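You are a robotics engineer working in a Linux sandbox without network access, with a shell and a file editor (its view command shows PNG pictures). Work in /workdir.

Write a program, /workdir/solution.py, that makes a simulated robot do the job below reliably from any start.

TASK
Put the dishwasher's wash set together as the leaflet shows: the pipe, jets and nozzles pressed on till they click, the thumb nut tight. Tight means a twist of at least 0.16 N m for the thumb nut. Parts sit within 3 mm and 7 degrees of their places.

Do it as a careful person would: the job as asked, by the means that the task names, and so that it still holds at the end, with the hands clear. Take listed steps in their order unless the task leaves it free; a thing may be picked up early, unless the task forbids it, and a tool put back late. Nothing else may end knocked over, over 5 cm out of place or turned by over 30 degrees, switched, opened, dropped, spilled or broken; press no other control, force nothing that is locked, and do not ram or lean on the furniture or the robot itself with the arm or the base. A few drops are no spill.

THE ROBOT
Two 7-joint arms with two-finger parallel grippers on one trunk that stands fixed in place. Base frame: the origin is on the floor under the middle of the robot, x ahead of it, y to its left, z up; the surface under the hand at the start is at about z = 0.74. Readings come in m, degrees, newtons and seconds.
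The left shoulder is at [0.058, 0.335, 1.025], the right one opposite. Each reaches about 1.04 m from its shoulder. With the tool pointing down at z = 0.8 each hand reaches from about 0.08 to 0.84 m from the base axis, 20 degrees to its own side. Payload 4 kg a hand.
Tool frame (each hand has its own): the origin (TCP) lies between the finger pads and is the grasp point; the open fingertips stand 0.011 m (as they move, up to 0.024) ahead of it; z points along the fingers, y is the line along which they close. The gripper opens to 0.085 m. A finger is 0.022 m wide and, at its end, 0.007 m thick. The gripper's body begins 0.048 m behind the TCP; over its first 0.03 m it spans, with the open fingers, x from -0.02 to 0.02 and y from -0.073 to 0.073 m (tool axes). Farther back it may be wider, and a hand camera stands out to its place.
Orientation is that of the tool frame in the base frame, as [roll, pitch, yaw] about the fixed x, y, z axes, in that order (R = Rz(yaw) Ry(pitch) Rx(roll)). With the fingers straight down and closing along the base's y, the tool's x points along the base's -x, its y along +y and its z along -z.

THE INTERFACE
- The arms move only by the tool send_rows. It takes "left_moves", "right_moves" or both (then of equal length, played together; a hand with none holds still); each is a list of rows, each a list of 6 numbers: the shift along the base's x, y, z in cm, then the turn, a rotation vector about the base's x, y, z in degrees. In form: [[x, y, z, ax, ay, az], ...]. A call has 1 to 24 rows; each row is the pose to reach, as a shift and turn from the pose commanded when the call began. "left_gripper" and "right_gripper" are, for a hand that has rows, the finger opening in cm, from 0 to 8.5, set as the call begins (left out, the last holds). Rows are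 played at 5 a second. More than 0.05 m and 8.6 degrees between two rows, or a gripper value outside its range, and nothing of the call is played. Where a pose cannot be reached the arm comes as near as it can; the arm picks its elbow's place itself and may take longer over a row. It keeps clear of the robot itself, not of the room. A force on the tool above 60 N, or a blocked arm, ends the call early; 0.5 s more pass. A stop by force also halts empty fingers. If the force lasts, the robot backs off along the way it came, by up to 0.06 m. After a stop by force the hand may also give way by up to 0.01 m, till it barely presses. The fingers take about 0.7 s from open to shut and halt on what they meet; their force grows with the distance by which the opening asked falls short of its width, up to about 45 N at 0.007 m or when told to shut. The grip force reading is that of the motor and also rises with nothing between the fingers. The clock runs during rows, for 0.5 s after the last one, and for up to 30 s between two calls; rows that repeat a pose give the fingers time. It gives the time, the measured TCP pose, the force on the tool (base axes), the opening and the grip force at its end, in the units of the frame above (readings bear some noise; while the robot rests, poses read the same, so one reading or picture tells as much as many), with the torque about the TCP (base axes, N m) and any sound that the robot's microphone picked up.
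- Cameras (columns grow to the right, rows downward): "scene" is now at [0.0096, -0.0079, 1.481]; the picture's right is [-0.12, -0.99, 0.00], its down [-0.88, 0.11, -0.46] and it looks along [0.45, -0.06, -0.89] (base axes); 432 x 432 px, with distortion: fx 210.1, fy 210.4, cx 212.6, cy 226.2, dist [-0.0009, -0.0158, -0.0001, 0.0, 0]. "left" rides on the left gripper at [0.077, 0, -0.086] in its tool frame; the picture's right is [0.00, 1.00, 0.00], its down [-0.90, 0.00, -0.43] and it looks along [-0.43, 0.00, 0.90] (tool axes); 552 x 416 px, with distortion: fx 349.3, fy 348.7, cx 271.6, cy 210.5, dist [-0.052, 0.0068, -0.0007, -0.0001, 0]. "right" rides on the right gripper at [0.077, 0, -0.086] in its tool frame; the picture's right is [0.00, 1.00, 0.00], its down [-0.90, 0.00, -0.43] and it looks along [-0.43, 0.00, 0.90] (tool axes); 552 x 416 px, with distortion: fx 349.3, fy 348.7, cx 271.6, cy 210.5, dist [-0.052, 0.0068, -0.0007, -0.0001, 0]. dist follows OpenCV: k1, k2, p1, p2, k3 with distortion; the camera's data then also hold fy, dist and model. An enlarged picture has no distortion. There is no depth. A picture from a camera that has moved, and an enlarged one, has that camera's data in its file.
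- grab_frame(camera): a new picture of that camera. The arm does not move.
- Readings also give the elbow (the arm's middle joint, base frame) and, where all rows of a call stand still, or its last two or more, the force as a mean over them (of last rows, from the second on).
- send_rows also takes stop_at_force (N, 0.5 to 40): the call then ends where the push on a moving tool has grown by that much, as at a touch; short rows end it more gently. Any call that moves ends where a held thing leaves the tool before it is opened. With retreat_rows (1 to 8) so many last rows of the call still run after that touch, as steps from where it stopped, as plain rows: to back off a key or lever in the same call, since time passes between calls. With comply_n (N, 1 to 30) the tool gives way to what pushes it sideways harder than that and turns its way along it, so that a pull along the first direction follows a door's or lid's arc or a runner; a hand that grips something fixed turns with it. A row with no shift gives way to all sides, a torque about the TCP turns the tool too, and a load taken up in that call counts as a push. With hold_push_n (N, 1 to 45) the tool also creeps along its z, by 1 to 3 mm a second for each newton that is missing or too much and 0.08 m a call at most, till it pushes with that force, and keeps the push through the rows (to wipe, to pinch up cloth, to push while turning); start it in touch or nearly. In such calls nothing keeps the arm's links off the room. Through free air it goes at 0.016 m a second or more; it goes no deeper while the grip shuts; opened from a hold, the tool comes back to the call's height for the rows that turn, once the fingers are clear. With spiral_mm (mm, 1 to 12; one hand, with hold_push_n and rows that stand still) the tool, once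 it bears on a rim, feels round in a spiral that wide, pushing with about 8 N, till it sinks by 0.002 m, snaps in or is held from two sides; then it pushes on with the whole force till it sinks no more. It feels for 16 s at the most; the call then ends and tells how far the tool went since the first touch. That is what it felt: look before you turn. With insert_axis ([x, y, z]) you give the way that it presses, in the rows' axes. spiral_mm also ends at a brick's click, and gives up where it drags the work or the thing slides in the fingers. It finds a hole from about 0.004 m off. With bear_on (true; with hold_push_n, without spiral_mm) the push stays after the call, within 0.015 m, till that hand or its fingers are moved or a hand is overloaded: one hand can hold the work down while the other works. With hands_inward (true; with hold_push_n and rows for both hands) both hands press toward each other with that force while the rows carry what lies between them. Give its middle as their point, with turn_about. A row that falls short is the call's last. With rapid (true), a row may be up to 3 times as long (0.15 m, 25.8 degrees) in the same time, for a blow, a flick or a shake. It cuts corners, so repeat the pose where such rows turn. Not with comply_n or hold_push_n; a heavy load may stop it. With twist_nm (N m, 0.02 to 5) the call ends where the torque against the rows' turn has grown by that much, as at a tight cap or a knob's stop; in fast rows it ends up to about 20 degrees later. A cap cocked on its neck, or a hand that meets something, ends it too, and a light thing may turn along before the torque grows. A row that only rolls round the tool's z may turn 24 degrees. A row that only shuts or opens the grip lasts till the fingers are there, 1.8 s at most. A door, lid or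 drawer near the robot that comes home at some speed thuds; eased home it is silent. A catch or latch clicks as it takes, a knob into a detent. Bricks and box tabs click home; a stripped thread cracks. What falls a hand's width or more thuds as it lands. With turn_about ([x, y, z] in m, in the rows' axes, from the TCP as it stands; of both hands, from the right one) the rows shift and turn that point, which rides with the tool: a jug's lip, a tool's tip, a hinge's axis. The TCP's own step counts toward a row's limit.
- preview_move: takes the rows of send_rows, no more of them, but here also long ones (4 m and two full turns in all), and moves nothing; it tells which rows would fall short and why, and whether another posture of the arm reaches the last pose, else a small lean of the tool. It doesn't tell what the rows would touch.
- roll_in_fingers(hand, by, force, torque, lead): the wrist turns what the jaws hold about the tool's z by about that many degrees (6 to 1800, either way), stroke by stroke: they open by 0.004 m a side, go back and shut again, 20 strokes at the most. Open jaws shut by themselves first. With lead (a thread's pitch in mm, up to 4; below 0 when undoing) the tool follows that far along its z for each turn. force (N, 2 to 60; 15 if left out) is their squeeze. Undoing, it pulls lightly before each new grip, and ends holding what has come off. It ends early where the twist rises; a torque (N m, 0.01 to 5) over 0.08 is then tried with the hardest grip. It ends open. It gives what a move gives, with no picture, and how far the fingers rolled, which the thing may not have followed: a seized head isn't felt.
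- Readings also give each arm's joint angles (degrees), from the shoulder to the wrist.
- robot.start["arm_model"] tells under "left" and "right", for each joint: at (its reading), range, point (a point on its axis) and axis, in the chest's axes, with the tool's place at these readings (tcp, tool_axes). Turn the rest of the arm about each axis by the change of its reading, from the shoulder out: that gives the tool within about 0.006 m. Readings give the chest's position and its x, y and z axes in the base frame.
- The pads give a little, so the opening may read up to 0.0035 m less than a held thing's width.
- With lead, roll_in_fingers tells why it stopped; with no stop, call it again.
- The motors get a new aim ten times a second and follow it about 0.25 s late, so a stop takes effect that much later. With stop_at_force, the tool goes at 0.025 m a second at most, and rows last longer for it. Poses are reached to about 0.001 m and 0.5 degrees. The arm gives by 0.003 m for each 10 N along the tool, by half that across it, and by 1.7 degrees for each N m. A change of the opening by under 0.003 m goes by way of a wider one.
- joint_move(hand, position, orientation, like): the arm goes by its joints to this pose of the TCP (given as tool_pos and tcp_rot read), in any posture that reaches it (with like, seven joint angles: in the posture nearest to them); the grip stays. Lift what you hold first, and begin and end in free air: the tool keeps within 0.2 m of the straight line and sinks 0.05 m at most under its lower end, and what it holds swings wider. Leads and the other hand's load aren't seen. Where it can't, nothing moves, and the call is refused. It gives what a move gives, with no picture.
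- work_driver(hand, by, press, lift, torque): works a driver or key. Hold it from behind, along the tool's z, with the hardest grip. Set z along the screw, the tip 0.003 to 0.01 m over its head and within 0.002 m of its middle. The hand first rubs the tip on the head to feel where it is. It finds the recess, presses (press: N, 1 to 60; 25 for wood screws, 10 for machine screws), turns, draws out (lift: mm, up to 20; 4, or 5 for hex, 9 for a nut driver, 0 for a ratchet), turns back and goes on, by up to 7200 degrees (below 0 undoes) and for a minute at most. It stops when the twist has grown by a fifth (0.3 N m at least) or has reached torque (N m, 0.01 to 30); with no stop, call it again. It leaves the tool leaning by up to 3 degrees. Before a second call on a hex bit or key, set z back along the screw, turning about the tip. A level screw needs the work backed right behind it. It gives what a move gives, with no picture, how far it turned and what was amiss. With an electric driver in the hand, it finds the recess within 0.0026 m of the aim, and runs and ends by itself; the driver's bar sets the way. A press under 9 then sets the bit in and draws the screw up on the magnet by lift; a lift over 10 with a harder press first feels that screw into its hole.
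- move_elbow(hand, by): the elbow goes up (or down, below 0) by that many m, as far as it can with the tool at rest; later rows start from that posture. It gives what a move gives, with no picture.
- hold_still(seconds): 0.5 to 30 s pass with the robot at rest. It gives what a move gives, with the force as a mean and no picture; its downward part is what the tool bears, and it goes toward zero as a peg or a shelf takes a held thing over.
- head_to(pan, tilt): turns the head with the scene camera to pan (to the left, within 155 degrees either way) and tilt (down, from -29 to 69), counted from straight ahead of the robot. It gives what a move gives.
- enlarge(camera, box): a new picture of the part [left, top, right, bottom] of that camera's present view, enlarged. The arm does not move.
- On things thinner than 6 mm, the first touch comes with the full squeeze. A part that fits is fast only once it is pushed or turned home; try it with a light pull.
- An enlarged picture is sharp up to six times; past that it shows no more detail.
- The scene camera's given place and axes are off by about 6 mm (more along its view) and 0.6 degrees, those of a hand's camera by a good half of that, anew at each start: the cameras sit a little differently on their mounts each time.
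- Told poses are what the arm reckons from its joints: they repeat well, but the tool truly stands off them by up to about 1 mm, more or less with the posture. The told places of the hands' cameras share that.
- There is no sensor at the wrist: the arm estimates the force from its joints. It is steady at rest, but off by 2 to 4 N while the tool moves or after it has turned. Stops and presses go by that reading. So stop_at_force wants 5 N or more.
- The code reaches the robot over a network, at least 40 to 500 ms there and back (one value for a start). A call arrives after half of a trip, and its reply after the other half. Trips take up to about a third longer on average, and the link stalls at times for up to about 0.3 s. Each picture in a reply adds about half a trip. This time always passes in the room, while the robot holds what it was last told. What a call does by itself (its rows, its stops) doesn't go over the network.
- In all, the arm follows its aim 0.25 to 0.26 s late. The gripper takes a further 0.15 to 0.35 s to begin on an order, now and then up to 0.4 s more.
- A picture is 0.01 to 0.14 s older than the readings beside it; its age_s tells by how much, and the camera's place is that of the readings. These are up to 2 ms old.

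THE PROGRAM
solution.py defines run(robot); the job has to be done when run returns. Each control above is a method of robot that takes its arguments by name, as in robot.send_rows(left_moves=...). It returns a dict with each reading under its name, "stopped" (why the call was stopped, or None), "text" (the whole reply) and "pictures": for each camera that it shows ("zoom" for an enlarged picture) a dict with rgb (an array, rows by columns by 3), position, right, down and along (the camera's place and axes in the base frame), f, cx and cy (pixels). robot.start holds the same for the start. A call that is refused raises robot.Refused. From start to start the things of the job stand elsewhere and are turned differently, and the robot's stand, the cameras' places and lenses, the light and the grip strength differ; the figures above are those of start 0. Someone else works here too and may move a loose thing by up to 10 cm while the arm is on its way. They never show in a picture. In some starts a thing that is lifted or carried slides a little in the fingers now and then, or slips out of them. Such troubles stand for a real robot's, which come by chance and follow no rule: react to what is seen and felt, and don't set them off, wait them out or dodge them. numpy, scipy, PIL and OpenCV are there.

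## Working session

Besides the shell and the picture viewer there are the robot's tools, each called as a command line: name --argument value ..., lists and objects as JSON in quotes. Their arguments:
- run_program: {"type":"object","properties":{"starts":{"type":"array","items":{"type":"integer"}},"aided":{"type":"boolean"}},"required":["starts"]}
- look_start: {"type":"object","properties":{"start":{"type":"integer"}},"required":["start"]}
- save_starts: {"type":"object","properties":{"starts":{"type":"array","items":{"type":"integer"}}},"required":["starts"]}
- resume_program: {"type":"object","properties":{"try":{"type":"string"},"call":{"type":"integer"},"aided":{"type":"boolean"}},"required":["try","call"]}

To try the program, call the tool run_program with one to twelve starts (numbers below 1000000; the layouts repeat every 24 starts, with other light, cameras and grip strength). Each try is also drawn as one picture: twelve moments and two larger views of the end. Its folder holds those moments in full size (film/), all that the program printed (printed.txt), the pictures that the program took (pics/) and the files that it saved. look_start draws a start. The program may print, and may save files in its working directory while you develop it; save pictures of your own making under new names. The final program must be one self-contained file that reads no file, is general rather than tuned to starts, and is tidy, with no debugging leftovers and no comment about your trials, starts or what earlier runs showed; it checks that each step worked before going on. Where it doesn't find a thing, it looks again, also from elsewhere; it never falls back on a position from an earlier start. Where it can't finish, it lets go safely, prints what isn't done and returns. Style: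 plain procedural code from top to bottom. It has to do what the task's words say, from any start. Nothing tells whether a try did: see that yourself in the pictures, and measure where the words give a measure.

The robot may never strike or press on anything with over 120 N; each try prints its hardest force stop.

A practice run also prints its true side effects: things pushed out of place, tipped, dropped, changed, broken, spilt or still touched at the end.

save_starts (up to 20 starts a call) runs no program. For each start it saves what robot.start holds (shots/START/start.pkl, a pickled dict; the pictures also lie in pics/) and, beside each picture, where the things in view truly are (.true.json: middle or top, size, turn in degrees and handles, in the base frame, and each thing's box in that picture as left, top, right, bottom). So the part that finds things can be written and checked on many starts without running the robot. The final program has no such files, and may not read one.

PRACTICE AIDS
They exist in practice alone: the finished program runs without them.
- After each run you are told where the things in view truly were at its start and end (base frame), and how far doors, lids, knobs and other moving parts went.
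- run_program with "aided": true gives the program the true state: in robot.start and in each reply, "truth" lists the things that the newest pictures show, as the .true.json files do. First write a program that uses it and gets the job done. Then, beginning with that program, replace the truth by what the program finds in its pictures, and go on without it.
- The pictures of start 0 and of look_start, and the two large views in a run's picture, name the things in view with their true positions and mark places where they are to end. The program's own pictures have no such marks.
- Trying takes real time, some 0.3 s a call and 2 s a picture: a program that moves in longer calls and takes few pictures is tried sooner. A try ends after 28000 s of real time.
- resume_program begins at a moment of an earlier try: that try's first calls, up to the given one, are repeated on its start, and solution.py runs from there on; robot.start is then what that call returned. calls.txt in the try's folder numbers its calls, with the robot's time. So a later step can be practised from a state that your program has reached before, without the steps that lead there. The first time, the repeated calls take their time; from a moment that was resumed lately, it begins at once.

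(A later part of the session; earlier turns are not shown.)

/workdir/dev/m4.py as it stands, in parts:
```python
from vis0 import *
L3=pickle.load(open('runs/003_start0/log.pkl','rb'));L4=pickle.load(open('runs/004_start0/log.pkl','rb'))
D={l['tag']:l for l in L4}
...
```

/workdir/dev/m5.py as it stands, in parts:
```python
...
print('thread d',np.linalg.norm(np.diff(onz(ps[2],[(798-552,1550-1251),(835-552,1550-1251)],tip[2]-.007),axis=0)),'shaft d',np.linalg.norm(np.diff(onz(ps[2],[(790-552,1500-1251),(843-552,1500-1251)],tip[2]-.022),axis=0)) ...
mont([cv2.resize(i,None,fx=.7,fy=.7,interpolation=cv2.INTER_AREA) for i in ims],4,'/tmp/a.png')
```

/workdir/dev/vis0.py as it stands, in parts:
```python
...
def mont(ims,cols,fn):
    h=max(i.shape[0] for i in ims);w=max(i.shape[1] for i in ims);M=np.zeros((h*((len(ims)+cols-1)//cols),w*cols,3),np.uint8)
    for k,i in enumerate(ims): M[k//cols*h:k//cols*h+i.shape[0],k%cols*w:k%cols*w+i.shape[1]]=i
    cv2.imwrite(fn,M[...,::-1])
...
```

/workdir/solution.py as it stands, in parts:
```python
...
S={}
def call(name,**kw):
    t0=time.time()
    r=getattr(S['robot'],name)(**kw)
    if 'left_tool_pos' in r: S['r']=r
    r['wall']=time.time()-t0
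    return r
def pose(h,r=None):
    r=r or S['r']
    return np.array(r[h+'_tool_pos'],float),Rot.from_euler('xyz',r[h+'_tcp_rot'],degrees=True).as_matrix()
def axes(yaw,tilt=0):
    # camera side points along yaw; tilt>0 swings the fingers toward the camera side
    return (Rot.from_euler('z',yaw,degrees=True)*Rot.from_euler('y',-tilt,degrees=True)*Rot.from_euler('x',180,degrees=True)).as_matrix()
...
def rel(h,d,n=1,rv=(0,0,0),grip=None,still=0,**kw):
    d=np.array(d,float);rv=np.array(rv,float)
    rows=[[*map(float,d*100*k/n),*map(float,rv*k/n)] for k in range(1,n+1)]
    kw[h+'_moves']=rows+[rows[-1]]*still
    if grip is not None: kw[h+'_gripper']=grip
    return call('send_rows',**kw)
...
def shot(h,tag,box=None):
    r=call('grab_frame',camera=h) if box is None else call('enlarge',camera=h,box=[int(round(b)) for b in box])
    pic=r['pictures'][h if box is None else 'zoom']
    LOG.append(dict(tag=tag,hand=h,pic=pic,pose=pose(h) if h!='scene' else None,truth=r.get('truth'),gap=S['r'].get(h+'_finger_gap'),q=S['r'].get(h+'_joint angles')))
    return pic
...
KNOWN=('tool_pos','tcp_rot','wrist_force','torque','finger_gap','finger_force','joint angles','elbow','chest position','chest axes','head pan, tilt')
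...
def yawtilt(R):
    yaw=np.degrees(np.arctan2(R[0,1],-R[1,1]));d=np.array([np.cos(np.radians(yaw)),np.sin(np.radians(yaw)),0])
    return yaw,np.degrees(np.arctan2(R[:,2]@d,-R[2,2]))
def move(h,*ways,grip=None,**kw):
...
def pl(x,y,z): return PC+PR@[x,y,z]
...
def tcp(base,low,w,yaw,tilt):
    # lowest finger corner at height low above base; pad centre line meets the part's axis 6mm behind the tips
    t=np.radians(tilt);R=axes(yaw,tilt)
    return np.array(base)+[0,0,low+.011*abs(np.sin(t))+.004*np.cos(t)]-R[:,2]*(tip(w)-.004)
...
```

```bash
cd /workdir; D=$(ls -d runs/* | tail -1); echo $D; cat $D/printed.txt | sed 's/ *$//' | cut -c1-300
```

```text
runs/005_start0
   settle [0.6 0.1 0.3] [-0.4 -0.3  0.1]
   settle [-0.6 -0.2 -0.2] [ 0.3  0.3 -0. ]
   settle [-0.6 -0.1 -0.2] [ 0.3  0.3 -0. ]
   settle [ 0.4  0.2 -0.1] [-0.3 -0.2 -0. ]
touch 23.1 [359.7, -360.1, 764.4] F [0.0, 0.2, 0.9] gap 19.2 0.1 stopped in row 12 (right hand): the force on the tool changed by as much as was asked; the commanded pose now lies on the row's line, as far along as the tool got ["stopped in row 12 (right hand): the force on the tool changed by as mu
still 24.2 [359.8, -360.1, 764.4] F [-0.1, 0.2, 0.9] gap 19.2 0.1  ['left_mean force: [-2.13, 1.04, 1.48]', 'right_mean force: [-0.12, 0.22, 0.99]']
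push 25.4 [359.8, -360.1, 764.3] F [-0.5, -0.1, 3.4] gap 19.2 0.2  ['left_mean force: [-2.16, 0.62, 1.73]', 'right_mean force: [-0.44, -0.09, 3.28]']
push 26.6 [359.9, -360.1, 764.3] F [-1.2, 0.3, 6.2] gap 19.2 0.1  ['left_mean force: [-2.8, 0.02, 1.79]', 'right_mean force: [-1.13, 0.29, 6.33]']
up 27.8 [359.7, -359.8, 772.5] F [0.7, 2.0, -0.4] gap 19.2 0.1  ['left_mean force: [-3.27, -0.22, 1.47]', 'right_mean force: [0.44, 1.51, 0.24]']
closed 38.4 [486.3, -365.6, 805.8] F [0.3, 0.4, 1.4] gap 8.1 45.1  ['left_mean force: [-2.96, 0.13, -0.13]', 'right_mean force: [0.41, 0.37, 1.03]']
lifted 39.7 [485.8, -365.6, 899.7] F [-0.6, 0.3, 0.4] gap 8.1 45.1
   settle [-0.71 -0.07 -0.1 ] [ 0.1 -0.4 -0.1]
   settle [ 0.49 -0.17 -0.4 ] [0.1 0.2 0.4]
   settle [ 0.39 -0.07 -0.4 ] [ 0.1  0.2 -0.1]
   settle [-0.51  0.23  0.3 ] [ 0.  -0.4 -0.1]
seat z 818.2
over 46.6 [457.9, -221.9, 859.7] F [-1.5, -0.4, -0.4] gap 8.1 44.9
down 50.0 [458.2, -221.4, 819.7] F [1.2, 0.8, 0.6] gap 8.1 44.7 stopped in row 12 (right hand): the force on the tool changed by as much as was asked; the commanded pose now lies on the row's line, as far along as the tool got ["stopped in row 12 (right hand): the force on the tool changed by as muc
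opened 51.2 [458.2, -221.5, 819.7] F [1.9, -0.6, 0.3] gap 23.7 0.0  ['left_mean force: [-3.78, 1.12, 1.15]', 'right_mean force: [1.61, -0.05, 0.34]']
closed 61.1 [567.8, -558.5, 799.8] F [1.5, -0.4, 1.1] gap 34.0 45.0  ['left_mean force: [-3.25, 1.31, 1.08]', 'right_mean force: [1.18, -0.41, 1.06]']
lifted 62.3 [567.3, -558.6, 929.7] F [1.2, 0.4, 0.5] gap 34.0 44.4
   settle [-0.1 -0.   0.6] [-0.05 -0.31  0.3 ]
   settle [-0.2 -0.  -0.8] [ 0.06  0.21 -0.2 ]
   settle [-0.3  0.1  0.4] [ 0.06  0.21 -0.2 ]
   settle [-0.5 -0.  -0.5] [-0.05 -0.31  0.3 ]
seat z 848.3
over 72.9 [439.2, -111.7, 866.6] F [0.3, 1.9, -3.4] gap 34.0 44.4
down 76.2 [440.1, -111.1, 850.0] F [1.7, 0.4, -2.6] gap 34.0 44.9 stopped in row 12 (right hand): the force on the tool changed by as much as was asked; the commanded pose now lies on the row's line, as far along as the tool got ['heard: snap', "stopped in row 12 (right hand): the force on the tool 
push 77.5 [440.0, -111.1, 850.0] F [3.1, 0.9, -2.1] gap 34.0 44.4  ['left_mean force: [-3.77, 2.28, 1.39]', 'right_mean force: [2.98, 1.51, -2.32]']
push 78.7 [440.0, -111.1, 850.0] F [3.2, 0.4, 0.0] gap 34.0 45.1  ['left_mean force: [-3.6, 2.38, 1.46]', 'right_mean force: [3.04, 0.44, -0.13]']
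push 79.9 [440.0, -111.1, 850.0] F [2.8, -0.2, 2.6] gap 34.0 44.6  ['left_mean force: [-3.55, 2.19, 0.88]', 'right_mean force: [2.88, -0.04, 2.47]']
push 81.1 [440.0, -111.1, 850.0] F [2.2, -0.2, 4.7] gap 34.0 44.8  ['left_mean force: [-3.98, 2.24, 0.73]', 'right_mean force: [2.36, -0.19, 4.74]']
push 82.3 [440.0, -111.1, 850.0] F [2.0, -0.6, 6.8] gap 34.0 44.7  ['left_mean force: [-3.74, 2.13, 0.72]', 'right_mean force: [2.23, -0.52, 6.6]']
push 83.5 [440.0, -111.0, 850.0] F [1.7, -1.6, 9.3] gap 34.0 44.8  ['left_mean force: [-3.29, 2.23, 1.29]', 'right_mean force: [1.76, -1.32, 9.24]']
push 84.7 [439.9, -111.0, 850.0] F [1.3, -2.1, 11.3] gap 34.0 45.3  ['left_mean force: [-2.7, 1.71, 0.92]', 'right_mean force: [1.45, -2.2, 11.26]']
push 85.8 [439.9, -111.0, 850.0] F [1.3, -2.5, 13.6] gap 34.0 45.5  ['left_mean force: [-1.83, 1.19, 0.85]', 'right_mean force: [1.21, -2.51, 13.59]']
push 87.0 [439.9, -111.0, 850.0] F [0.8, -3.6, 15.6] gap 34.0 44.8  ['left_mean force: [-1.64, 0.93, 1.1]', 'right_mean force: [0.77, -3.45, 15.82]']
push 88.2 [439.9, -111.0, 850.0] F [0.1, -4.0, 17.9] gap 34.0 44.7  ['left_mean force: [-1.96, 1.13, 0.42]', 'right_mean force: [0.3, -3.93, 17.79]']
push 89.4 [439.8, -111.0, 850.0] F [-0.2, -4.1, 20.4] gap 34.0 44.1  ['left_mean force: [-1.33, 1.75, 0.46]', 'right_mean force: [-0.12, -4.23, 20.48]']
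push 90.6 [439.8, -111.0, 850.0] F [-0.3, -4.5, 23.0] gap 34.0 44.4  ['left_mean force: [-1.0, 0.94, -0.26]', 'right_mean force: [-0.37, -4.46, 23.02]']
push 91.8 [439.8, -111.0, 850.0] F [-0.7, -4.5, 24.6] gap 34.0 44.8  ['left_mean force: [-0.94, 1.34, -0.22]', 'right_mean force: [-0.76, -4.5, 25.16]']
push 93.0 [439.8, -111.0, 850.0] F [-0.9, -4.8, 26.4] gap 34.0 45.0  ['left_mean force: [-1.06, 0.73, -0.43]', 'right_mean force: [-0.75, -4.93, 26.43]']
pull 94.2 [439.8, -111.0, 850.0] F [-0.6, -3.9, 21.9] gap 34.0 44.6  ['left_mean force: [-1.44, -0.16, 0.24]', 'right_mean force: [-0.23, -3.75, 21.85]']
pull 95.4 [439.8, -111.0, 850.0] F [0.7, -2.8, 15.3] gap 34.0 45.1  ['left_mean force: [-1.33, 0.33, -0.2]', 'right_mean force: [0.69, -2.84, 15.28]']
pull 96.6 [439.8, -111.0, 850.0] F [1.4, -1.6, 8.3] gap 34.0 44.7  ['left_mean force: [-1.37, 0.6, 0.02]', 'right_mean force: [1.44, -1.51, 8.41]']
pull 97.8 [439.8, -111.0, 850.0] F [2.2, -1.6, 2.0] gap 34.0 45.0  ['left_mean force: [-0.67, 0.28, -0.12]', 'right_mean force: [2.19, -1.54, 2.11]']
pull 99.0 [439.8, -111.1, 850.0] F [3.3, 1.8, -4.4] gap 34.0 45.0  ['left_mean force: [-0.45, -0.07, 0.13]', 'right_mean force: [3.04, 1.55, -4.34]']
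opened 100.6 [439.8, -111.0, 850.0] F [0.1, -0.4, -1.0] gap 48.8 0.1  ['left_mean force: [-1.56, 0.09, -0.48]', 'right_mean force: [0.05, -0.47, -0.95]']
closed 119.2 [673.7, 347.5, 771.7] F [0.2, 0.8, 5.2] gap 29.2 44.9  ['left_mean force: [-0.74, 0.21, 2.1]', 'right_mean force: [1.42, -1.34, 1.61]']
lifted 121.0 [672.1, 345.0, 1026.7] F [1.9, 0.5, -0.3] gap 29.2 44.8
   settle [ 0.07 -0.54  0.66] [ 0.24 -0.23 -0.17]
   settle [-0.83 -0.14 -1.24] [-0.18 -0.12  0.24]
   settle [0.37 0.26 0.86] [ 0.02 -0.09  0.14]
   settle [-0.33  0.16  0.06] [ 0.03  0.37 -0.37]
seat z 885.5
over 127.7 [515.7, -102.5, 981.7] F [-1.2, 0.4, 1.0] gap 29.2 45.1
down 129.9 [515.3, -101.8, 953.9] F [1.1, -1.6, -0.4] gap 29.2 44.5 stopped in row 7 (left hand): the force on the tool changed by as much as was asked; the commanded pose now lies on the row's line, as far along as the tool got ["stopped in row 7 (left hand): the force on the tool changed by as muc
opened 131.3 [516.1, -102.9, 954.9] F [-0.7, 0.6, -0.4] gap 49.6 0.0  ['left_mean force: [-0.23, 0.32, -0.28]', 'right_mean force: [0.99, -1.78, 2.55]']
closed 143.3 [481.7, 125.7, 766.9] F [-2.7, 0.9, 0.1] gap 42.2 44.8  ['left_mean force: [-2.63, 0.36, -0.26]', 'right_mean force: [-0.17, -2.29, 2.84]']
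lifted 145.1 [480.1, 125.9, 1030.2] F [-2.7, 1.0, -3.4] gap 42.2 44.6
   settle [-1.3   0.33  0.68] [ 0.   0.  -0.2]
   settle [ 0.2   0.23 -0.52] [0.  0.1 0.3]
   settle [-0.2  -0.47  1.28] [ 0.  -0.3  0. ]
   settle [ 0.1   0.13 -1.02] [ 0.  -0.3 -0.1]
seat z 894.3
over 152.0 [517.1, -111.3, 980.6] F [0.1, 1.3, -2.7] gap 42.2 44.4
down 156.8 [517.6, -111.2, 900.9] F [-3.1, -3.0, -2.9] gap 42.2 45.0 stopped in row 20 (left hand): the force on the tool changed by as much as was asked; the commanded pose now lies on the row's line, as far along as the tool got ["stopped in row 20 (left hand): the force on the tool changed by as 
opened 158.0 [517.6, -111.2, 901.1] F [-1.4, -3.0, -1.8] gap 57.3 0.1  ['left_mean force: [-1.03, -3.26, -2.35]', 'right_mean force: [0.71, -1.32, 1.73]']
closed 169.0 [575.0, 313.3, 766.6] F [-3.3, -1.2, -2.4] gap 18.9 45.0  ['left_mean force: [-3.33, -0.89, -2.45]', 'right_mean force: [0.74, -2.91, 3.73]']
lifted 170.6 [575.1, 313.8, 960.5] F [-2.6, -2.4, -0.5] gap 18.9 44.5
   settle [-0.42  0.33  0.41] [0. 0. 0.]
   settle [-0.42  0.33  0.51] [0. 0. 0.]
   settle [ 0.28 -1.07 -0.89] [0. 0. 0.]
   settle [-0.52  0.43  0.81] [-0.  -0.1 -0. ]
seat z 910.9
over 176.3 [516.6, 13.5, 922.7] F [-1.8, -0.9, -1.9] gap 18.9 44.8
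down 179.5 [517.1, 13.6, 910.7] F [1.2, -1.2, 4.1] gap 18.9 44.4
push 180.7 [516.9, 13.3, 909.6] F [1.5, -1.8, 3.9] gap 18.9 44.4  ['left_mean force: [1.37, -1.69, 3.96]', 'right_mean force: [0.73, -0.5, 3.07]']
push 181.9 [517.0, 13.6, 908.4] F [0.9, -2.1, 1.7] gap 18.9 44.7  ['left_mean force: [0.8, -2.17, 2.32]', 'right_mean force: [0.68, -0.78, 3.77]']
push 183.1 [516.9, 13.4, 907.8] F [0.1, -1.3, 2.3] gap 18.9 44.6  ['left_mean force: [0.12, -1.74, 2.34]', 'right_mean force: [0.91, -0.73, 3.64]']
push 184.4 [517.0, 13.4, 907.3] F [-0.3, -2.3, 3.2] gap 18.9 44.9  ['left_mean force: [-0.27, -1.79, 2.94]', 'right_mean force: [1.28, -0.98, 3.28]']
push 185.6 [517.1, 13.5, 906.1] F [-0.2, -1.2, 6.0] gap 18.9 44.8  ['left_mean force: [0.02, -1.14, 5.73]', 'right_mean force: [1.24, -1.16, 3.24]', 'heard: snap']
push 186.8 [517.5, 13.5, 906.0] F [-0.1, -0.1, 7.6] gap 18.9 44.2  ['left_mean force: [-0.57, -0.48, 7.6]', 'right_mean force: [1.18, -1.29, 3.22]']
push 188.0 [517.3, 13.5, 905.8] F [-0.8, -0.8, 8.2] gap 18.9 44.7  ['left_mean force: [-0.46, -0.42, 8.3]', 'right_mean force: [0.9, -1.07, 3.0]']
push 189.2 [517.9, 13.4, 905.8] F [-1.4, 0.0, 11.0] gap 18.9 44.1  ['left_mean force: [-1.05, -0.01, 10.86]', 'right_mean force: [0.89, -1.06, 2.76]']
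push 190.4 [517.9, 13.4, 905.8] F [-1.9, 0.1, 10.9] gap 18.9 45.0  ['left_mean force: [-1.83, 0.09, 10.93]', 'right_mean force: [0.6, -0.85, 3.06]']
push 191.6 [518.2, 13.4, 905.6] F [-2.0, -0.3, 12.6] gap 18.9 45.2  ['left_mean force: [-1.91, -0.28, 12.7]', 'right_mean force: [0.46, -0.45, 3.38]']
push 192.8 [518.3, 13.4, 905.6] F [-1.2, -0.4, 12.2] gap 18.9 44.5  ['left_mean force: [-1.87, -0.41, 12.29]', 'right_mean force: [0.84, -0.65, 3.46]']
push 194.0 [518.7, 13.5, 905.4] F [0.4, 0.2, 12.7] gap 18.9 44.5  ['left_mean force: [-0.26, 0.18, 13.1]', 'right_mean force: [1.65, -0.7, 3.78]']
push 195.2 [518.6, 13.5, 905.3] F [0.5, 1.4, 14.5] gap 18.9 44.9  ['left_mean force: [0.35, 1.32, 14.63]', 'right_mean force: [1.32, -0.51, 3.35]']
push 196.3 [518.7, 13.5, 905.2] F [0.1, 1.3, 15.3] gap 18.9 44.8  ['left_mean force: [0.32, 1.28, 15.42]', 'right_mean force: [0.94, -0.32, 3.52]']
pull 197.7 [518.4, 13.5, 905.5] F [0.7, 1.3, 11.6] gap 18.9 45.2  ['left_mean force: [0.64, 1.24, 11.85]', 'right_mean force: [0.58, 0.16, 3.29]']
pull 198.9 [518.5, 13.4, 905.9] F [0.3, 0.1, 7.8] gap 18.9 44.5  ['left_mean force: [0.34, 0.33, 7.93]', 'right_mean force: [0.46, 0.13, 3.52]']
pull 200.1 [517.8, 13.5, 906.0] F [0.7, -0.5, 4.7] gap 18.9 44.7  ['left_mean force: [0.48, -0.89, 4.51]', 'right_mean force: [0.35, -0.35, 4.12]']
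opened 201.3 [516.7, 13.3, 905.2] F [-0.2, -2.2, 2.6] gap 34.4 0.1  ['left_mean force: [-0.11, -0.94, 3.15]', 'right_mean force: [0.71, -0.53, 4.02]']
```

```bash
cd /workdir; cat > dev/lm.py <<'E'
from vis0 import *
import sys
L=pickle.load(open(sys.argv[1]+'/log.pkl','rb'));cols=int(sys.argv[2]);sc=float(sys.argv[3])
I=[int(a) for a in sys.argv[4:]] or range(len(L))
ims=[]
for i in I:
    im=cv2.resize(L[i]['pic']['rgb'],None,fx=sc,fy=sc,interpolation=cv2.INTER_AREA);cv2.putText(im,'%d %s'%(i,L[i]['tag']),(3,14),0,.45,(255,255,0),1);ims.append(im)
mont(ims,cols,'/tmp/a.png')
E
python3 dev/lm.py runs/005_start0 4 .65 1 2 4 5 6 7 8 9 10 11 12 13 14 15 17 18
```

```text
(no output)
```

View /tmp/a.png

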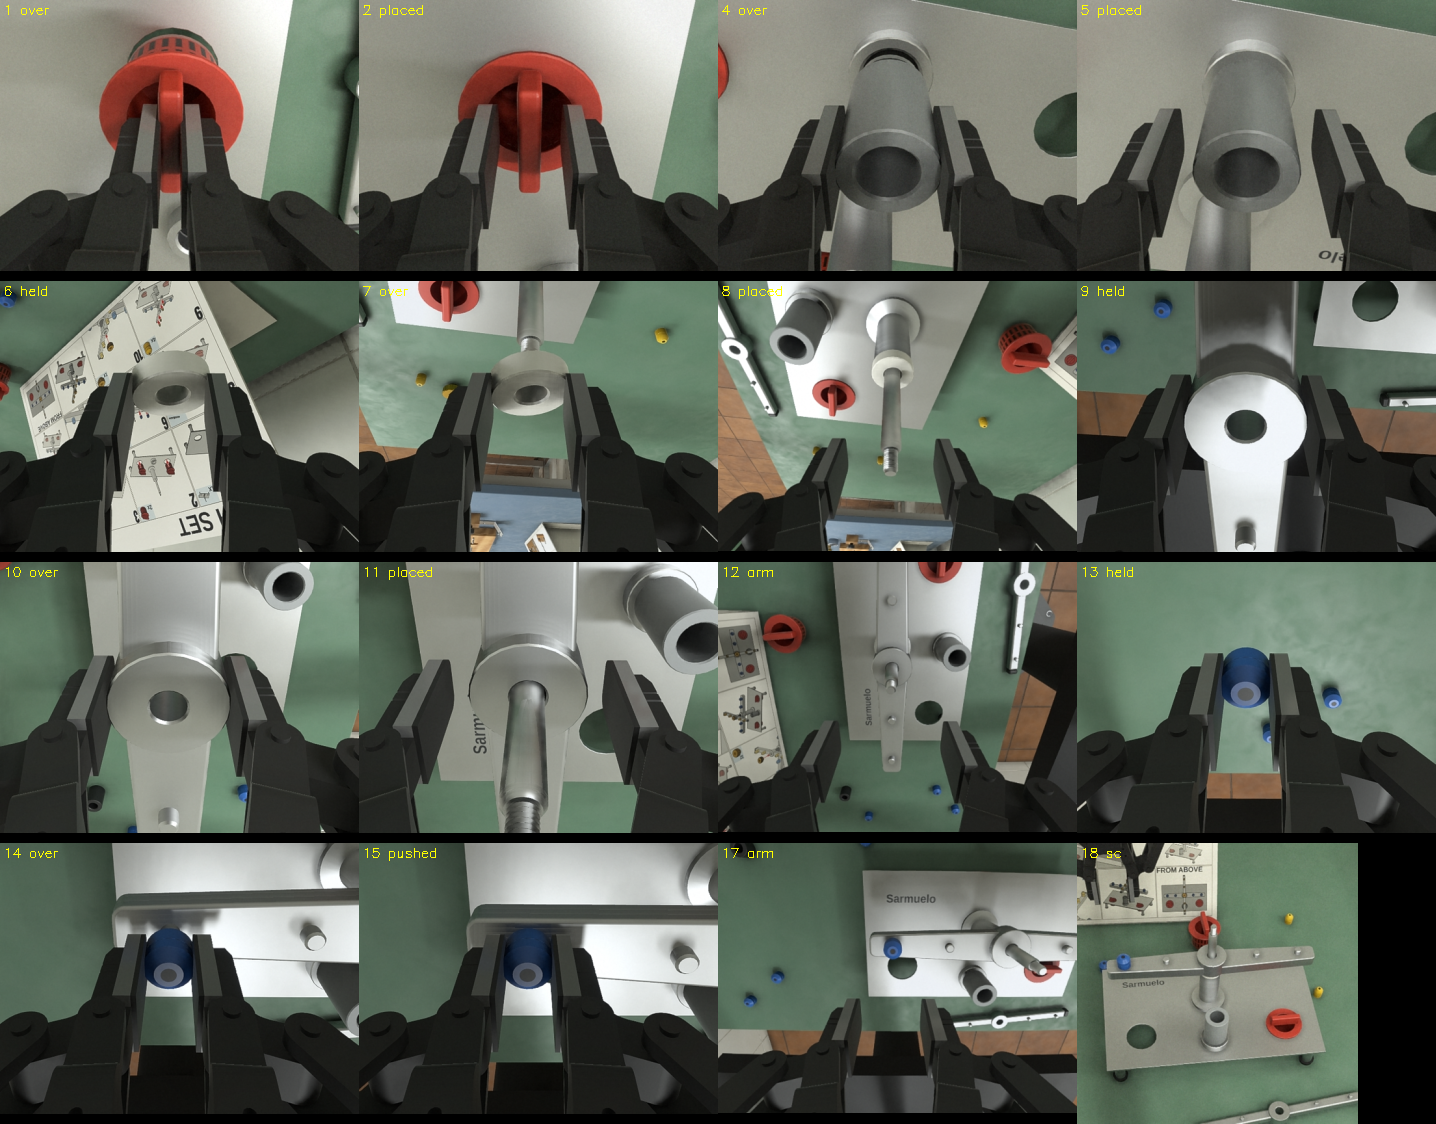

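```bash
cd /workdir
cat > dev/base3.py <<'E'
def sh(tag,h):
    r=S['r']
    ex=[l for l in r['text'].split('\n') if not l.split(':')[0].endswith(KNOWN) and not l.startswith(('t:','stopped')) and 'joints allow' not in l and 'mean force' not in l]
    print(tag,r['t'],np.round(np.array(r[h+'_tool_pos'])*1e3,1).tolist(),'F',r[h+'_wrist_force'],'gap %.1f'%(r[h+'_finger_gap']*1e3),(r['stopped'] or '')[:70],ex or '')
def settle(h,p,yaw,tilt,v=False):
    rel(h,[0,0,.008],n=1);out=[]
    for dz in (.004,0):
        p0,R0=pose(h);d=p+[0,0,dz]-p0;rv=Rot.from_matrix(axes(yaw,tilt)@R0.T).as_rotvec(degrees=True)
        rel(h,d,rv=rv);p0,R0=pose(h)
        out+=[np.round((p+[0,0,dz]-p0)*1e3,1),np.round(Rot.from_matrix(axes(yaw,tilt)@R0.T).as_rotvec(degrees=True),1)]
    print('   settle',*out)
def pick(h,xy,low,w,yaw,tilt=0,up=1.03):
    p=tcp([*xy,.74],low,w,yaw,tilt)
    move(h,([*p[:2],max(pose(h)[0][2],.9)],yaw,tilt),(p+[0,0,.03],yaw,tilt),(p,yaw,tilt),grip=w*100+2)
    settle(h,p,yaw,tilt)
    rel(h,[0,0,0],grip=0);sh('closed',h)
    move(h,([*p[:2],up],yaw,tilt))
def over(h,base,low,w,yaw,tilt,dz):
    p=tcp(base,low,w,yaw,tilt)
    move(h,([*p[:2],max(pose(h)[0][2],p[2]+dz)],yaw,tilt),(p+[0,0,dz+.01],yaw,tilt),(p+[0,0,dz],yaw,tilt));settle(h,p+[0,0,dz],yaw,tilt,True)
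    print('seat',np.round(p*1e3,1));shot(h,'over',[96,145,456,416]);return p
def leave(h,w,up=1.03):
    rel(h,[0,0,0],grip=w*100+1.5);p,R=pose(h);move(h,([*p[:2],up],*yawtilt(R)))
E
cat > dev/e4.py <<'E'
def main(robot):
    h='left'
    for xy,sx,off,tilt in (([.366,.289],-.065,(.0015,0),0),([.417,.223],.065,(0,0),30)):
        pick(h,xy,.0025,.019,0,tilt,up=1.0)
        p=over(h,pl(sx+off[0],.02+off[1],.095),.0025,.019,-20,tilt,.011)
        rel(h,[0,0,-.02],n=7,stop_at_force=10);sh('down',h)
        shot(h,'pushed',[96,145,456,416])
        leave(h,.019,1.0)
    pick(h,[.6238,.2289],.008,.024,90,0)
    p=over(h,pl(0.0015,.02,.103),.008,.024,0,0,.062)
    rel(h,[0,0,-.064],n=20,stop_at_force=7);sh('down',h);leave(h,.024)
    move(h,([.4,.4,1.03],0,0))
    h='right'
    pick(h,[.3267,-.1965],.003,.032,-83,0)
    p=over(h,pl(0,.02,.127),.003,.032,0,0,.038)
    rel(h,[0,0,-.04],n=13,stop_at_force=7);sh('down',h);leave(h,.032)
    shot(h,'arm')
    for xy,sy,off,tilt in (([.4056,-.4477],-.112,(0,0),0),([.549,-.462],-.058,(0,.001),0),([.544,-.306],.058,(0,.002),0),([.715,-.289],.112,(0,0),30)):
        pick(h,xy,.0025,.014,-80 if tilt==0 else -10,tilt,up=1.0)
        p=over(h,pl(off[0],.02+sy+off[1],.141),.0025,.014,-90 if tilt==0 else 0,tilt,.011)
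        rel(h,[0,0,-.022],n=7,stop_at_force=10);sh('down',h)
        shot(h,'pushed',[96,145,456,416])
        if 'snap' not in S['r']['text']:
            rel(h,[0,0,0],n=3,hold_push_n=12,spiral_mm=3,insert_axis=[0,0,-1]);sh('spiral',h);print(S['r']['stopped'])
        leave(h,.014,1.0)
    pick(h,[.4523,-.4703],.005,.029,-20,0)
    p=over(h,pl(0,.02,.145),.005,.029,60,0,.02)
    rel(h,[0,0,-.02],n=7,stop_at_force=5);sh('down',h);shot(h,'nut',[96,145,456,416])
    for i in range(3):
        r=call('roll_in_fingers',hand=h,by=1800,force=20,torque=.25,lead=1.25);sh('roll',h);print(r['stopped'],r[h+'_torque'],r[h+'_tcp_rot'],r[h+'_joint angles']);shot(h,'nut',[96,145,456,416])
    leave(h,.029);shot(h,'arm');move(h,([.4,-.4,1.03],0,0));shot('scene','sc',[170,130,280,240])
E
cat dev/base[0123].py dev/e4.py > solution.py
```

```text
(no output)
```

resume_program --try "runs/005_start0" --call 150 --aided true

```text
start 0: the program crashed; ended at 230 s after 18 calls; force stops 0; side effects: none; picture: runs/006_start0/film.png
truly, at the start (base frame, m): sump plate middle [0.498, -0.111, 0.844], turned -90.0 degrees; filter basket middle [0.679, -0.126, 0.768], turned -176.0 degrees; filter basket middle [0.487, -0.365, 0.768], turned -169.0 degrees; bearing ring middle [0.679, 0.341, 0.745], turned 35.0 degrees; wash arm middle [0.482, 0.126, 0.752], turned 4.0 degrees; spacer middle [0.624, 0.229, 0.752], turned -45.0 degrees; rinse arm middle [0.327, -0.196, 0.75], turned -83.0 degrees; overflow pipe middle [0.568, -0.559, 0.771], turned -72.0 degrees; wash jet middle [0.576, 0.314, 0.748], turned 61.0 degrees; wash jet middle [0.366, 0.289, 0.748], turned -11.0 degrees; wash jet middle [0.635, 0.053, 0.748], turned 53.0 degrees; wash jet middle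 [0.417, 0.223, 0.748], turned 112.0 degrees; rinse nozzle middle [0.715, -0.289, 0.748], turned 48.0 degrees; rinse nozzle middle [0.549, -0.462, 0.748], turned 30.0 degrees; rinse nozzle middle [0.406, -0.448, 0.748], turned 10.0 degrees; rinse nozzle middle [0.544, -0.306, 0.748], turned 75.0 degrees
truly, at the end (base frame, m): sump plate middle [0.498, -0.111, 0.844], turned -90.0 degrees; filter basket middle [0.679, -0.126, 0.768], turned -176.0 degrees; filter basket middle [0.458, -0.222, 0.782], turned 90.0 degrees; bearing ring middle [0.518, -0.112, 0.863], turned -4.0 degrees; wash arm middle [0.518, -0.112, 0.88], turned -91.0 degrees; spacer middle [0.624, 0.229, 0.752], turned -45.0 degrees; rinse arm middle [0.327, -0.196, 0.75], turned -83.0 degrees; overflow pipe middle [0.44, -0.111, 0.821], turned 139.0 degrees; wash jet middle [0.52, 0.013, 0.893], turned 61.0 degrees; wash jet middle [0.519, -0.047, 0.893], turned -32.0 degrees; wash jet middle [0.635, 0.053, 0.748], turned 53.0 degrees; wash jet middle [0.417, 0.223, 0.748], turned 112.0 degrees; rinse nozzle middle [0.715, -0.289, 0.748], turned 48.0 degrees; rinse nozzle middle [0.549, -0.462, 0.748], turned 30.0 degrees; rinse nozzle middle [0.406, -0.448, 0.748], turned 10.0 degrees; rinse nozzle middle [0.544, -0.306, 0.748], turned 75.0 degrees
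                                                                                                                                                                                                                                                                                                                                                                                                                                                                                                                                                                                                                                                                                                                                                                                                                                                                                                                                                                                                                                                                                                                                                                                                                                                                                                                                                                                                                                                                                                                        
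Traceback (most recent call last):
  File "solution.py", line 61, in run
    try: main(robot)
         ~~~~^^^^^^^
  File "solution.py", line 144, in main
    pick(h,xy,.0025,.019,0,tilt,up=1.0)
    ~~~~^^^^^^^^^^^^^^^^^^^^^^^^^^^^^^^
  File "solution.py", line 132, in pick
    settle(h,p,yaw,tilt)
    ~~~~~~^^^^^^^^^^^^^^
  File "solution.py", line 126, in settle
    rel(h,d,rv=rv);p0,R0=pose(h)
    ~~~^^^^^^^^^^^
  File "solution.py", line 31, in rel
    return call('send_rows',**kw)
  File "solution.py", line 6, in call
    r=getattr(S['robot'],name)(**kw)
Refused: row 1 steps farther than a row can; nothing moved
```

```bash
cd /workdir; D=$(ls -d runs/* | tail -1); echo $D; cat $D/printed.txt | sed 's/ *$//' | cut -c1-500
```

```text
runs/006_start0
   settle [ 0.7 -0.2  0.7] [ 0.2 -0.1  0.1] [-0.7  0.2 -0.1] [-0.3  0.   0.1]
closed 209.7 [366.7, 288.9, 767.0] F [-0.1, -0.9, -0.4] gap 18.9
   settle [0.8 0.2 1.3] [-0.   0.  -0.2] [-0.5  0.3 -0.6] [ 0.1 -0.   0.3]
seat [517.4 -47.9 910.9]
down 218.8 [518.9, -46.6, 909.7] F [0.7, 2.3, 1.8] gap 18.9 stopped in row 7 (left hand): the force on the tool changed by as much ['heard: snap']

Traceback (most recent call last):
  File "solution.py", line 61, in run
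    try: main(robot)
         ~~~~^^^^^^^
  File "solution.py", line 144, in main
    pick(h,xy,.0025,.019,0,tilt,up=1.0)
    ~~~~^^^^^^^^^^^^^^^^^^^^^^^^^^^^^^^
  File "solution.py", line 132, in pick
    settle(h,p,yaw,tilt)
    ~~~~~~^^^^^^^^^^^^^^
  File "solution.py", line 126, in settle
    rel(h,d,rv=rv);p0,R0=pose(h)
    ~~~^^^^^^^^^^^
  File "solution.py", line 31, in rel
    return call('send_rows',**kw)
  File "solution.py", line 6, in call
    r=getattr(S['robot'],name)(**kw)
Refused: row 1 steps farther than a row can; nothing moved
```

```bash
cd /workdir; python3 - <<'E'
s=open('dev/e4.py').read()
s=s.replace("pick(h,xy,.0025,.019,0,tilt,up=1.0)","pick(h,xy,.0025,.019,0 if tilt==0 else -110,tilt,up=1.0)")
s+='''
    for tgt in (([.5,-.35,.95],0,0),([.6,-.45,.95],-70,20)):
      move(h,tgt);p0,R0=pose(h);c=np.zeros(3)
      for d,n in [((0,0,-4),1)]*4+[((1,0,-4),1),((0,0,-4),1),((0,.5,-4),1),((0,0,-4),1),((-.5,0,-4),1),((0,0,-1.5),1),((0,0,-1.5),1),((0,0,-10),1),((0,0,-10),4),((0,0,4),1),((0,0,4),1),((0,0,0),5),((0,0,-4),1)]:
        d=np.array(d)/1e3;c+=d;rel(h,d,n=n);p,R=pose(h);print(d*1e3,n,np.round((p-p0-c)*1e3,1),np.round(Rot.from_matrix(R@R0.T).as_rotvec(degrees=True),1),S['r'][h+'_wrist_force'])
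'''
open('dev/e4.py','w').write(s)
E
cat dev/base[0123].py dev/e4.py > solution.py
```

```text
(no output)
```

resume_program --try "runs/005_start0" --call 150 --aided true

```text
start 0: the program ran to its end; ended at 632 s after 183 calls; force stops 1, the hardest at 72 N; side effects: none; picture: runs/007_start0/film.png
truly, at the start (base frame, m): sump plate middle [0.498, -0.111, 0.844], turned -90.0 degrees; filter basket middle [0.679, -0.126, 0.768], turned -176.0 degrees; filter basket middle [0.487, -0.365, 0.768], turned -169.0 degrees; bearing ring middle [0.679, 0.341, 0.745], turned 35.0 degrees; wash arm middle [0.482, 0.126, 0.752], turned 4.0 degrees; spacer middle [0.624, 0.229, 0.752], turned -45.0 degrees; rinse arm middle [0.327, -0.196, 0.75], turned -83.0 degrees; overflow pipe middle [0.568, -0.559, 0.771], turned -72.0 degrees; wash jet middle [0.576, 0.314, 0.748], turned 61.0 degrees; wash jet middle [0.366, 0.289, 0.748], turned -11.0 degrees; wash jet middle [0.635, 0.053, 0.748], turned 53.0 degrees; wash jet middle [0.417, 0.223, 0.748], turned 112.0 degrees; rinse nozzle middle [0.715, -0.289, 0.748], turned 48.0 degrees; rinse nozzle middle [0.549, -0.462, 0.748], turned 30.0 degrees; rinse nozzle middle [0.406, -0.448, 0.748], turned 10.0 degrees; rinse nozzle middle [0.544, -0.306, 0.748], turned 75.0 degrees
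truly, at the end (base frame, m): sump plate middle [0.498, -0.111, 0.844], turned -90.0 degrees; filter basket middle [0.679, -0.126, 0.768], turned -176.0 degrees; filter basket middle [0.458, -0.222, 0.782], turned 90.0 degrees; bearing ring middle [0.518, -0.111, 0.863], turned -3.0 degrees; wash arm middle [0.517, -0.111, 0.88], turned -89.0 degrees; spacer middle [0.518, -0.111, 0.904], turned -133.0 degrees; rinse arm middle [0.518, -0.111, 0.926], turned 3.0 degrees; overflow pipe middle [0.44, -0.111, 0.821], turned 139.0 degrees; wash jet middle [0.516, 0.013, 0.893], turned 63.0 degrees; wash jet middle [0.517, -0.046, 0.893], turned -30.0 degrees; wash jet middle [0.635, 0.053, 0.748], turned 53.0 degrees; wash jet middle [0.518, -0.176, 0.893], turned -157.0 degrees; rinse nozzle middle [0.629, -0.105, 0.939], turned 58.0 degrees; rinse nozzle middle [0.46, -0.114, 0.939], turned 22.0 degrees; rinse nozzle middle [0.406, -0.117, 0.939], turned 2.0 degrees; rinse nozzle middle [0.544, -0.306, 0.748], turned 75.0 degrees
0.5 -0.6] [-0.1 -0.   0.1] [-1.1, -1.5, 0.9]
[ 0.  0. -4.] 1 [ 0.  -0.3 -0.4] [-0.1 -0.   0.1] [-1.0, 0.3, 2.4]
[ 1.  0. -4.] 1 [-0.3 -0.4 -0.4] [-0.1 -0.   0.1] [-1.5, 0.5, 2.2]
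[ 0.  0. -4.] 1 [-0.2 -0.4 -0.5] [-0.1 -0.   0.1] [-1.4, -0.6, 1.0]
[ 0.   0.5 -4. ] 1 [ 0.3 -1.1  0.2] [-0.1 -0.   0.1] [-1.5, 0.3, 1.6]
[ 0.  0. -4.] 1 [ 0.4 -1.1 -0.6] [-0.1  0.1  0.1] [-1.3, 0.9, 1.3]
[-0.5  0.  -4. ] 1 [-0.4 -1.  -0.8] [-0.1 -0.   0.1] [-1.2, -1.7, 0.7]
[ 0.   0.  -1.5] 1 [ 0.3 -1.2 -0.2] [-0.1 -0.   0.1] [-0.9, -0.7, -0.4]
[ 0.   0.  -1.5] 1 [ 0.5 -1.1 -0.5] [-0.1 -0.   0.1] [-1.2, -0.4, 0.6]
[  0.   0. -10.] 1 [-0.2 -0.7 -0.6] [-0.1 -0.   0.1] [-2.0, 0.7, 1.8]
[  0.   0. -10.] 4 [ 0.4 -0.6 -0.9] [-0.1  0.1  0.1] [-1.3, 0.7, 0.5]
[0. 0. 4.] 1 [ 0.6 -0.7 -0.1] [-0.1 -0.1  0.1] [-0.9, 0.5, -0.5]
[0. 0. 4.] 1 [ 0.2 -0.7  0.1] [-0.1 -0.   0.1] [-1.7, 1.1, -0.1]
[0. 0. 0.] 5 [ 0.2 -0.7 -0.3] [-0.1 -0.   0.1] [-1.0, 0.0, 0.6]
[ 0.  0. -4.] 1 [-0.2 -0.7 -0.2] [-0.1 -0.   0.1] [-1.5, 0.5, 0.4]
```

```bash
cd /workdir; D=$(ls -d runs/* | tail -1); echo $D; cat $D/printed.txt | sed 's/ *$//' | cut -c1-500
```

```text
runs/007_start0
   settle [ 1.  -0.6  0.2] [ 0.1 -0.2 -0. ] [-1.   0.6  0. ] [ 0.2 -0.1 -0. ]
closed 210.1 [366.9, 288.3, 766.9] F [-0.6, 0.6, 0.9] gap 18.9
   settle [ 0.2 -0.2  0.3] [-0.  -0.1  0.1] [-0.4  1.   0.2] [ 0.   0.3 -0.4]
seat [517.4 -47.9 910.9]
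down 219.4 [518.3, -46.8, 909.9] F [1.2, 1.7, 4.8] gap 18.9 stopped in row 7 (left hand): the force on the tool changed by as much ['heard: snap']
   settle [0.2 0.7 0.8] [ 0.  -0.3 -0.1] [-0.2 -0.1 -0.4] [0.1 0.2 0.3]
closed 229.8 [420.6, 232.7, 769.6] F [3.7, 1.0, 1.1] gap 18.9
   settle [-0.4  0.4 -0.1] [0.1 0.1 0.1] [-0.5  0.2  0. ] [ 0.1  0.1 -0. ]
seat [ 508.  -172.9  913.1]
down 241.8 [507.8, -173.3, 911.8] F [0.3, 1.9, 3.7] gap 18.9 stopped in row 7 (left hand): the force on the tool changed by as much ['heard: snap']
   settle [-0.2 -0.3 -0. ] [0.1 0.1 0.1] [-0.3  0.4  0.2] [-0.  -0.   0.1]
closed 254.6 [624.1, 229.0, 772.4] F [0.6, 0.8, -2.4] gap 24.1
   settle [0.3 0.1 0.9] [-0.4  0.2  0.1] [ 0.   0.2 -0. ] [0.2 0.1 0.1]
seat [ 517.5 -112.9  924.2]
down 265.8 [517.8, -112.3, 965.6] F [0.9, -0.4, 0.9] gap 24.1 stopped in row 9 (left hand): the force on the tool changed by as much
   settle [0.2 0.1 0. ] [ 0.  -0.1 -0.1] [ 0.4 -0.1  0.2] [-0.1 -0.1 -0. ]
closed 278.8 [326.3, -196.4, 766.5] F [1.6, -0.7, 4.3] gap 31.8
   settle [-0.4 -0.3  0. ] [-0.  -0.  -0.2] [ 0.5  0.5 -0.1] [-0.  -0.  -0.2]
seat [ 517.5 -111.4  942.5]
down 289.5 [517.7, -111.1, 942.8] F [2.7, 0.7, 3.0] gap 31.8
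   settle [0.3 0.9 0.4] [-0.3 -0.4  0.3] [-0.9 -0.2 -0.3] [ 0.2  0.  -0.3]
closed 300.9 [406.4, -447.5, 767.5] F [0.5, 1.5, -0.1] gap 14.1
   settle [ 0.1 -0.1  0.1] [ 0.3  0.  -0.3] [-0.1  0.6  0.2] [-0.2  0.   0.3]
seat [ 405.5 -111.6  957.1]
down 309.8 [405.4, -111.4, 952.3] F [-0.7, 1.9, 1.8] gap 14.1 stopped in row 7 (right hand): the force on the tool changed by as muc ['heard: snap']
   settle [-0.2  0.4 -0.6] [-0.1 -0.2 -0. ] [-0.3 -0.8 -0.3] [-0.1 -0.2 -0. ]
closed 319.9 [549.4, -461.2, 767.4] F [-0.8, -0.3, 1.2] gap 14.1
   settle [-0.2  0.   0.9] [0.4 0.2 0.2] [-0.2 -0.2 -0.1] [-0.1  0.3  0.1]
seat [ 460.5 -111.5  957.1]
down 328.8 [459.7, -111.1, 956.4] F [-3.3, 0.6, -0.3] gap 14.1 stopped in row 7 (right hand): the force on the tool changed by as muc ['heard: snap']
   settle [ -5.1  -2.6 -17.2] [-2.   0.2 -0.1] [ -6.8  -0.9 -18.1] [-3.2 -0.1 -0.2]
closed 337.9 [551.5, -306.5, 786.3] F [-0.7, -2.7, 0.0] gap 0.0  ['stops so far: 1, the hardest at 72 N']
   settle [-0.1 -0.2 -0.7] [ 0.1 -0.2  0.2] [ 0.1 -0.2  0.9] [0.1 0.4 0.2]
seat [ 577.5 -111.3  957.1]
down 346.2 [577.9, -110.7, 958.4] F [0.4, -0.2, 0.6] gap 0.0 stopped in row 7 (right hand): the force on the tool changed by as muc ['stops so far: 1, the hardest at 72 N']
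spiral 363.5 [583.3, -112.7, 957.0] F [-0.2, 0.8, 7.2] gap 0.0  ['the right tool went since the first touch: [0.0054, -0.0021, -0.0012]', 'stops so far: 1, the hardest at 72 N']
None
   settle [ 0.3 -0.8  0.1] [ 0.1  0.1 -0.2] [-0.1  1.1  0.2] [ 0.1 -0.3  0.1]
closed 374.4 [705.0, -287.8, 769.1] F [2.1, 0.4, 1.3] gap 14.1  ['stops so far: 1, the hardest at 72 N']
   settle [-0.2  0.2  0.5] [-0.1  0.3 -0.2] [-0.4  0.2 -0.3] [-0.2 -0.3  0.4]
seat [ 619.2 -111.2  959.3]
down 382.6 [619.5, -109.9, 953.9] F [-1.4, -0.7, 6.3] gap 14.1  ['stops so far: 1, the hardest at 72 N']
spiral 389.6 [619.2, -105.7, 952.4] F [0.0, -0.5, 1.9] gap 14.1 stopped in row 3 (right hand): it sank and bears again, or is held fro ['the right tool went since the first touch: [-0.0003, 0.0043, -0.0014]', 'heard: snap', 'stops so far: 1, the hardest at 72 N']
stopped in row 3 (right hand): it sank and bears again, or is held from two sides; the commanded pose is now the measured one
   settle [-0.1  0.2  0.3] [-0.2 -0.2  0. ] [ 0.1 -0.2 -0.2] [-0.1  0.3 -0. ]
closed 399.7 [452.2, -470.5, 769.2] F [-1.8, 0.5, -0.6] gap 28.1  ['stops so far: 1, the hardest at 72 N']
   settle [-0.6 -0.1  0.3] [ 0.  -0.4  0. ] [ 0.8 -0.2 -0.5] [ 0.1  0.2 -0. ]
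seat [ 517.5 -111.4  962.8]
down 408.7 [517.3, -111.5, 971.9] F [-0.4, 0.8, 0.5] gap 28.1 stopped in row 6 (right hand): the force on the tool changed by as muc ['stops so far: 1, the hardest at 72 N']
roll 475.6 [517.7, -111.4, 966.9] F [-2.5, 1.0, -4.2] gap 42.2  ['stops so far: 1, the hardest at 72 N', 'fingers rolled: 960.0', 'strokes: 6']
None [-0.27, -0.38, 0.02] [179.3, -0.3, -179.5] [58.5, 40.4, 61.6, 81.8, -36.2, 79.0, -175.2]
roll 536.1 [517.2, -110.6, 963.7] F [-2.5, 1.9, -4.5] gap 40.7  ['stops so far: 1, the hardest at 72 N', 'fingers rolled: 720.0', 'strokes: 5']
None [-0.17, -0.44, 0.01] [-180.0, 0.1, 180.0] [59.7, 41.2, 63.2, 82.2, -36.8, 78.8, -175.3]
roll 591.0 [517.5, -110.6, 961.2] F [-1.6, -1.2, -0.8] gap 40.7 the twist at the wrist rose to the torque asked for ['stops so far: 1, the hardest at 72 N', 'fingers rolled: 487.0', 'strokes: 5']
the twist at the wrist rose to the torque asked for [0.05, -0.18, 0.03] [179.9, 0.1, -75.9] [43.7, 32.5, 30.4, 81.6, -16.8, 70.5, -87.5]
[ 0.  0. -4.] 1 [-0.2  0.   0.2] [0. 0. 0.] [-1.2, -0.8, 1.2]
[ 0.  0. -4.] 1 [0.  0.1 0.3] [0. 0. 0.] [-1.6, 1.2, 1.2]
[ 0.  0. -4.] 1 [ 0.6 -0.1  0.1] [ 0.  -0.1  0. ] [-2.1, -0.3, 2.3]
[ 0.  0. -4.] 1 [0.4 0.1 0.3] [0. 0. 0.] [-2.0, -0.6, 0.9]
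[ 1.  0. -4.] 1 [ 0.  0. -0.] [0. 0. 0.] [-0.4, -0.9, 0.5]
[ 0.  0. -4.] 1 [0.2 0.2 0.2] [0. 0. 0.] [-0.5, 0.1, 1.6]
[ 0.   0.5 -4. ] 1 [ 0.   0.8 -0.4] [0. 0. 0.] [-1.9, 0.3, 0.9]
[ 0.  0. -4.] 1 [0.1 0.7 0.7] [0. 0. 0.] [-1.1, 0.2, 1.6]
[-0.5  0.  -4. ] 1 [0.1 0.1 0.4] [-0.  -0.  -0.1] [-1.4, 0.6, 1.6]
[ 0.   0.  -1.5] 1 [ 0.1  0.3 -0.4] [0. 0. 0.] [-0.7, 0.2, 2.6]
[ 0.   0.  -1.5] 1 [0.2 0.5 0.2] [0. 0. 0.] [-1.9, 0.3, 2.0]
[  0.   0. -10.] 1 [0.1 0.3 0. ] [-0.  -0.  -0.1] [-1.5, 0.5, 2.0]
[  0.   0. -10.] 4 [0.6 0.2 0.6] [0. 0. 0.] [-1.6, -1.2, 2.1]
[0. 0. 4.] 1 [0.3 0.1 0.3] [0. 0. 0.] [-1.7, -0.1, -0.9]
[0. 0. 4.] 1 [-0.4  0.3 -0.2] [0. 0. 0.] [-1.7, -1.6, 0.3]
[0. 0. 0.] 5 [-0.4  0.2 -0.2] [0. 0. 0.] [-1.7, -1.7, 0.8]
[ 0.  0. -4.] 1 [0.1 0.2 0.3] [0. 0. 0.] [-1.0, -0.7, 0.8]
[ 0.  0. -4.] 1 [ 0.1 -0.6 -0.2] [-0.1 -0.   0.1] [-1.3, 0.0, 1.4]
[ 0.  0. -4.] 1 [-0.2 -0.5 -0.3] [-0.1 -0.   0.1] [-1.6, -0.4, 0.0]
[ 0.  0. -4.] 1 [-0.2 -0.5 -0.6] [-0.1 -0.   0.1] [-1.1, -1.5, 0.9]
[ 0.  0. -4.] 1 [ 0.  -0.3 -0.4] [-0.1 -0.   0.1] [-1.0, 0.3, 2.4]
[ 1.  0. -4.] 1 [-0.3 -0.4 -0.4] [-0.1 -0.   0.1] [-1.5, 0.5, 2.2]
[ 0.  0. -4.] 1 [-0.2 -0.4 -0.5] [-0.1 -0.   0.1] [-1.4, -0.6, 1.0]
[ 0.   0.5 -4. ] 1 [ 0.3 -1.1  0.2] [-0.1 -0.   0.1] [-1.5, 0.3, 1.6]
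[ 0.  0. -4.] 1 [ 0.4 -1.1 -0.6] [-0.1  0.1  0.1] [-1.3, 0.9, 1.3]
[-0.5  0.  -4. ] 1 [-0.4 -1.  -0.8] [-0.1 -0.   0.1] [-1.2, -1.7, 0.7]
[ 0.   0.  -1.5] 1 [ 0.3 -1.2 -0.2] [-0.1 -0.   0.1] [-0.9, -0.7, -0.4]
[ 0.   0.  -1.5] 1 [ 0.5 -1.1 -0.5] [-0.1 -0.   0.1] [-1.2, -0.4, 0.6]
[  0.   0. -10.] 1 [-0.2 -0.7 -0.6] [-0.1 -0.   0.1] [-2.0, 0.7, 1.8]
[  0.   0. -10.] 4 [ 0.4 -0.6 -0.9] [-0.1  0.1  0.1] [-1.3, 0.7, 0.5]
[0. 0. 4.] 1 [ 0.6 -0.7 -0.1] [-0.1 -0.1  0.1] [-0.9, 0.5, -0.5]
[0. 0. 4.] 1 [ 0.2 -0.7  0.1] [-0.1 -0.   0.1] [-1.7, 1.1, -0.1]
[0. 0. 0.] 5 [ 0.2 -0.7 -0.3] [-0.1 -0.   0.1] [-1.0, 0.0, 0.6]
[ 0.  0. -4.] 1 [-0.2 -0.7 -0.2] [-0.1 -0.   0.1] [-1.5, 0.5, 0.4]
```

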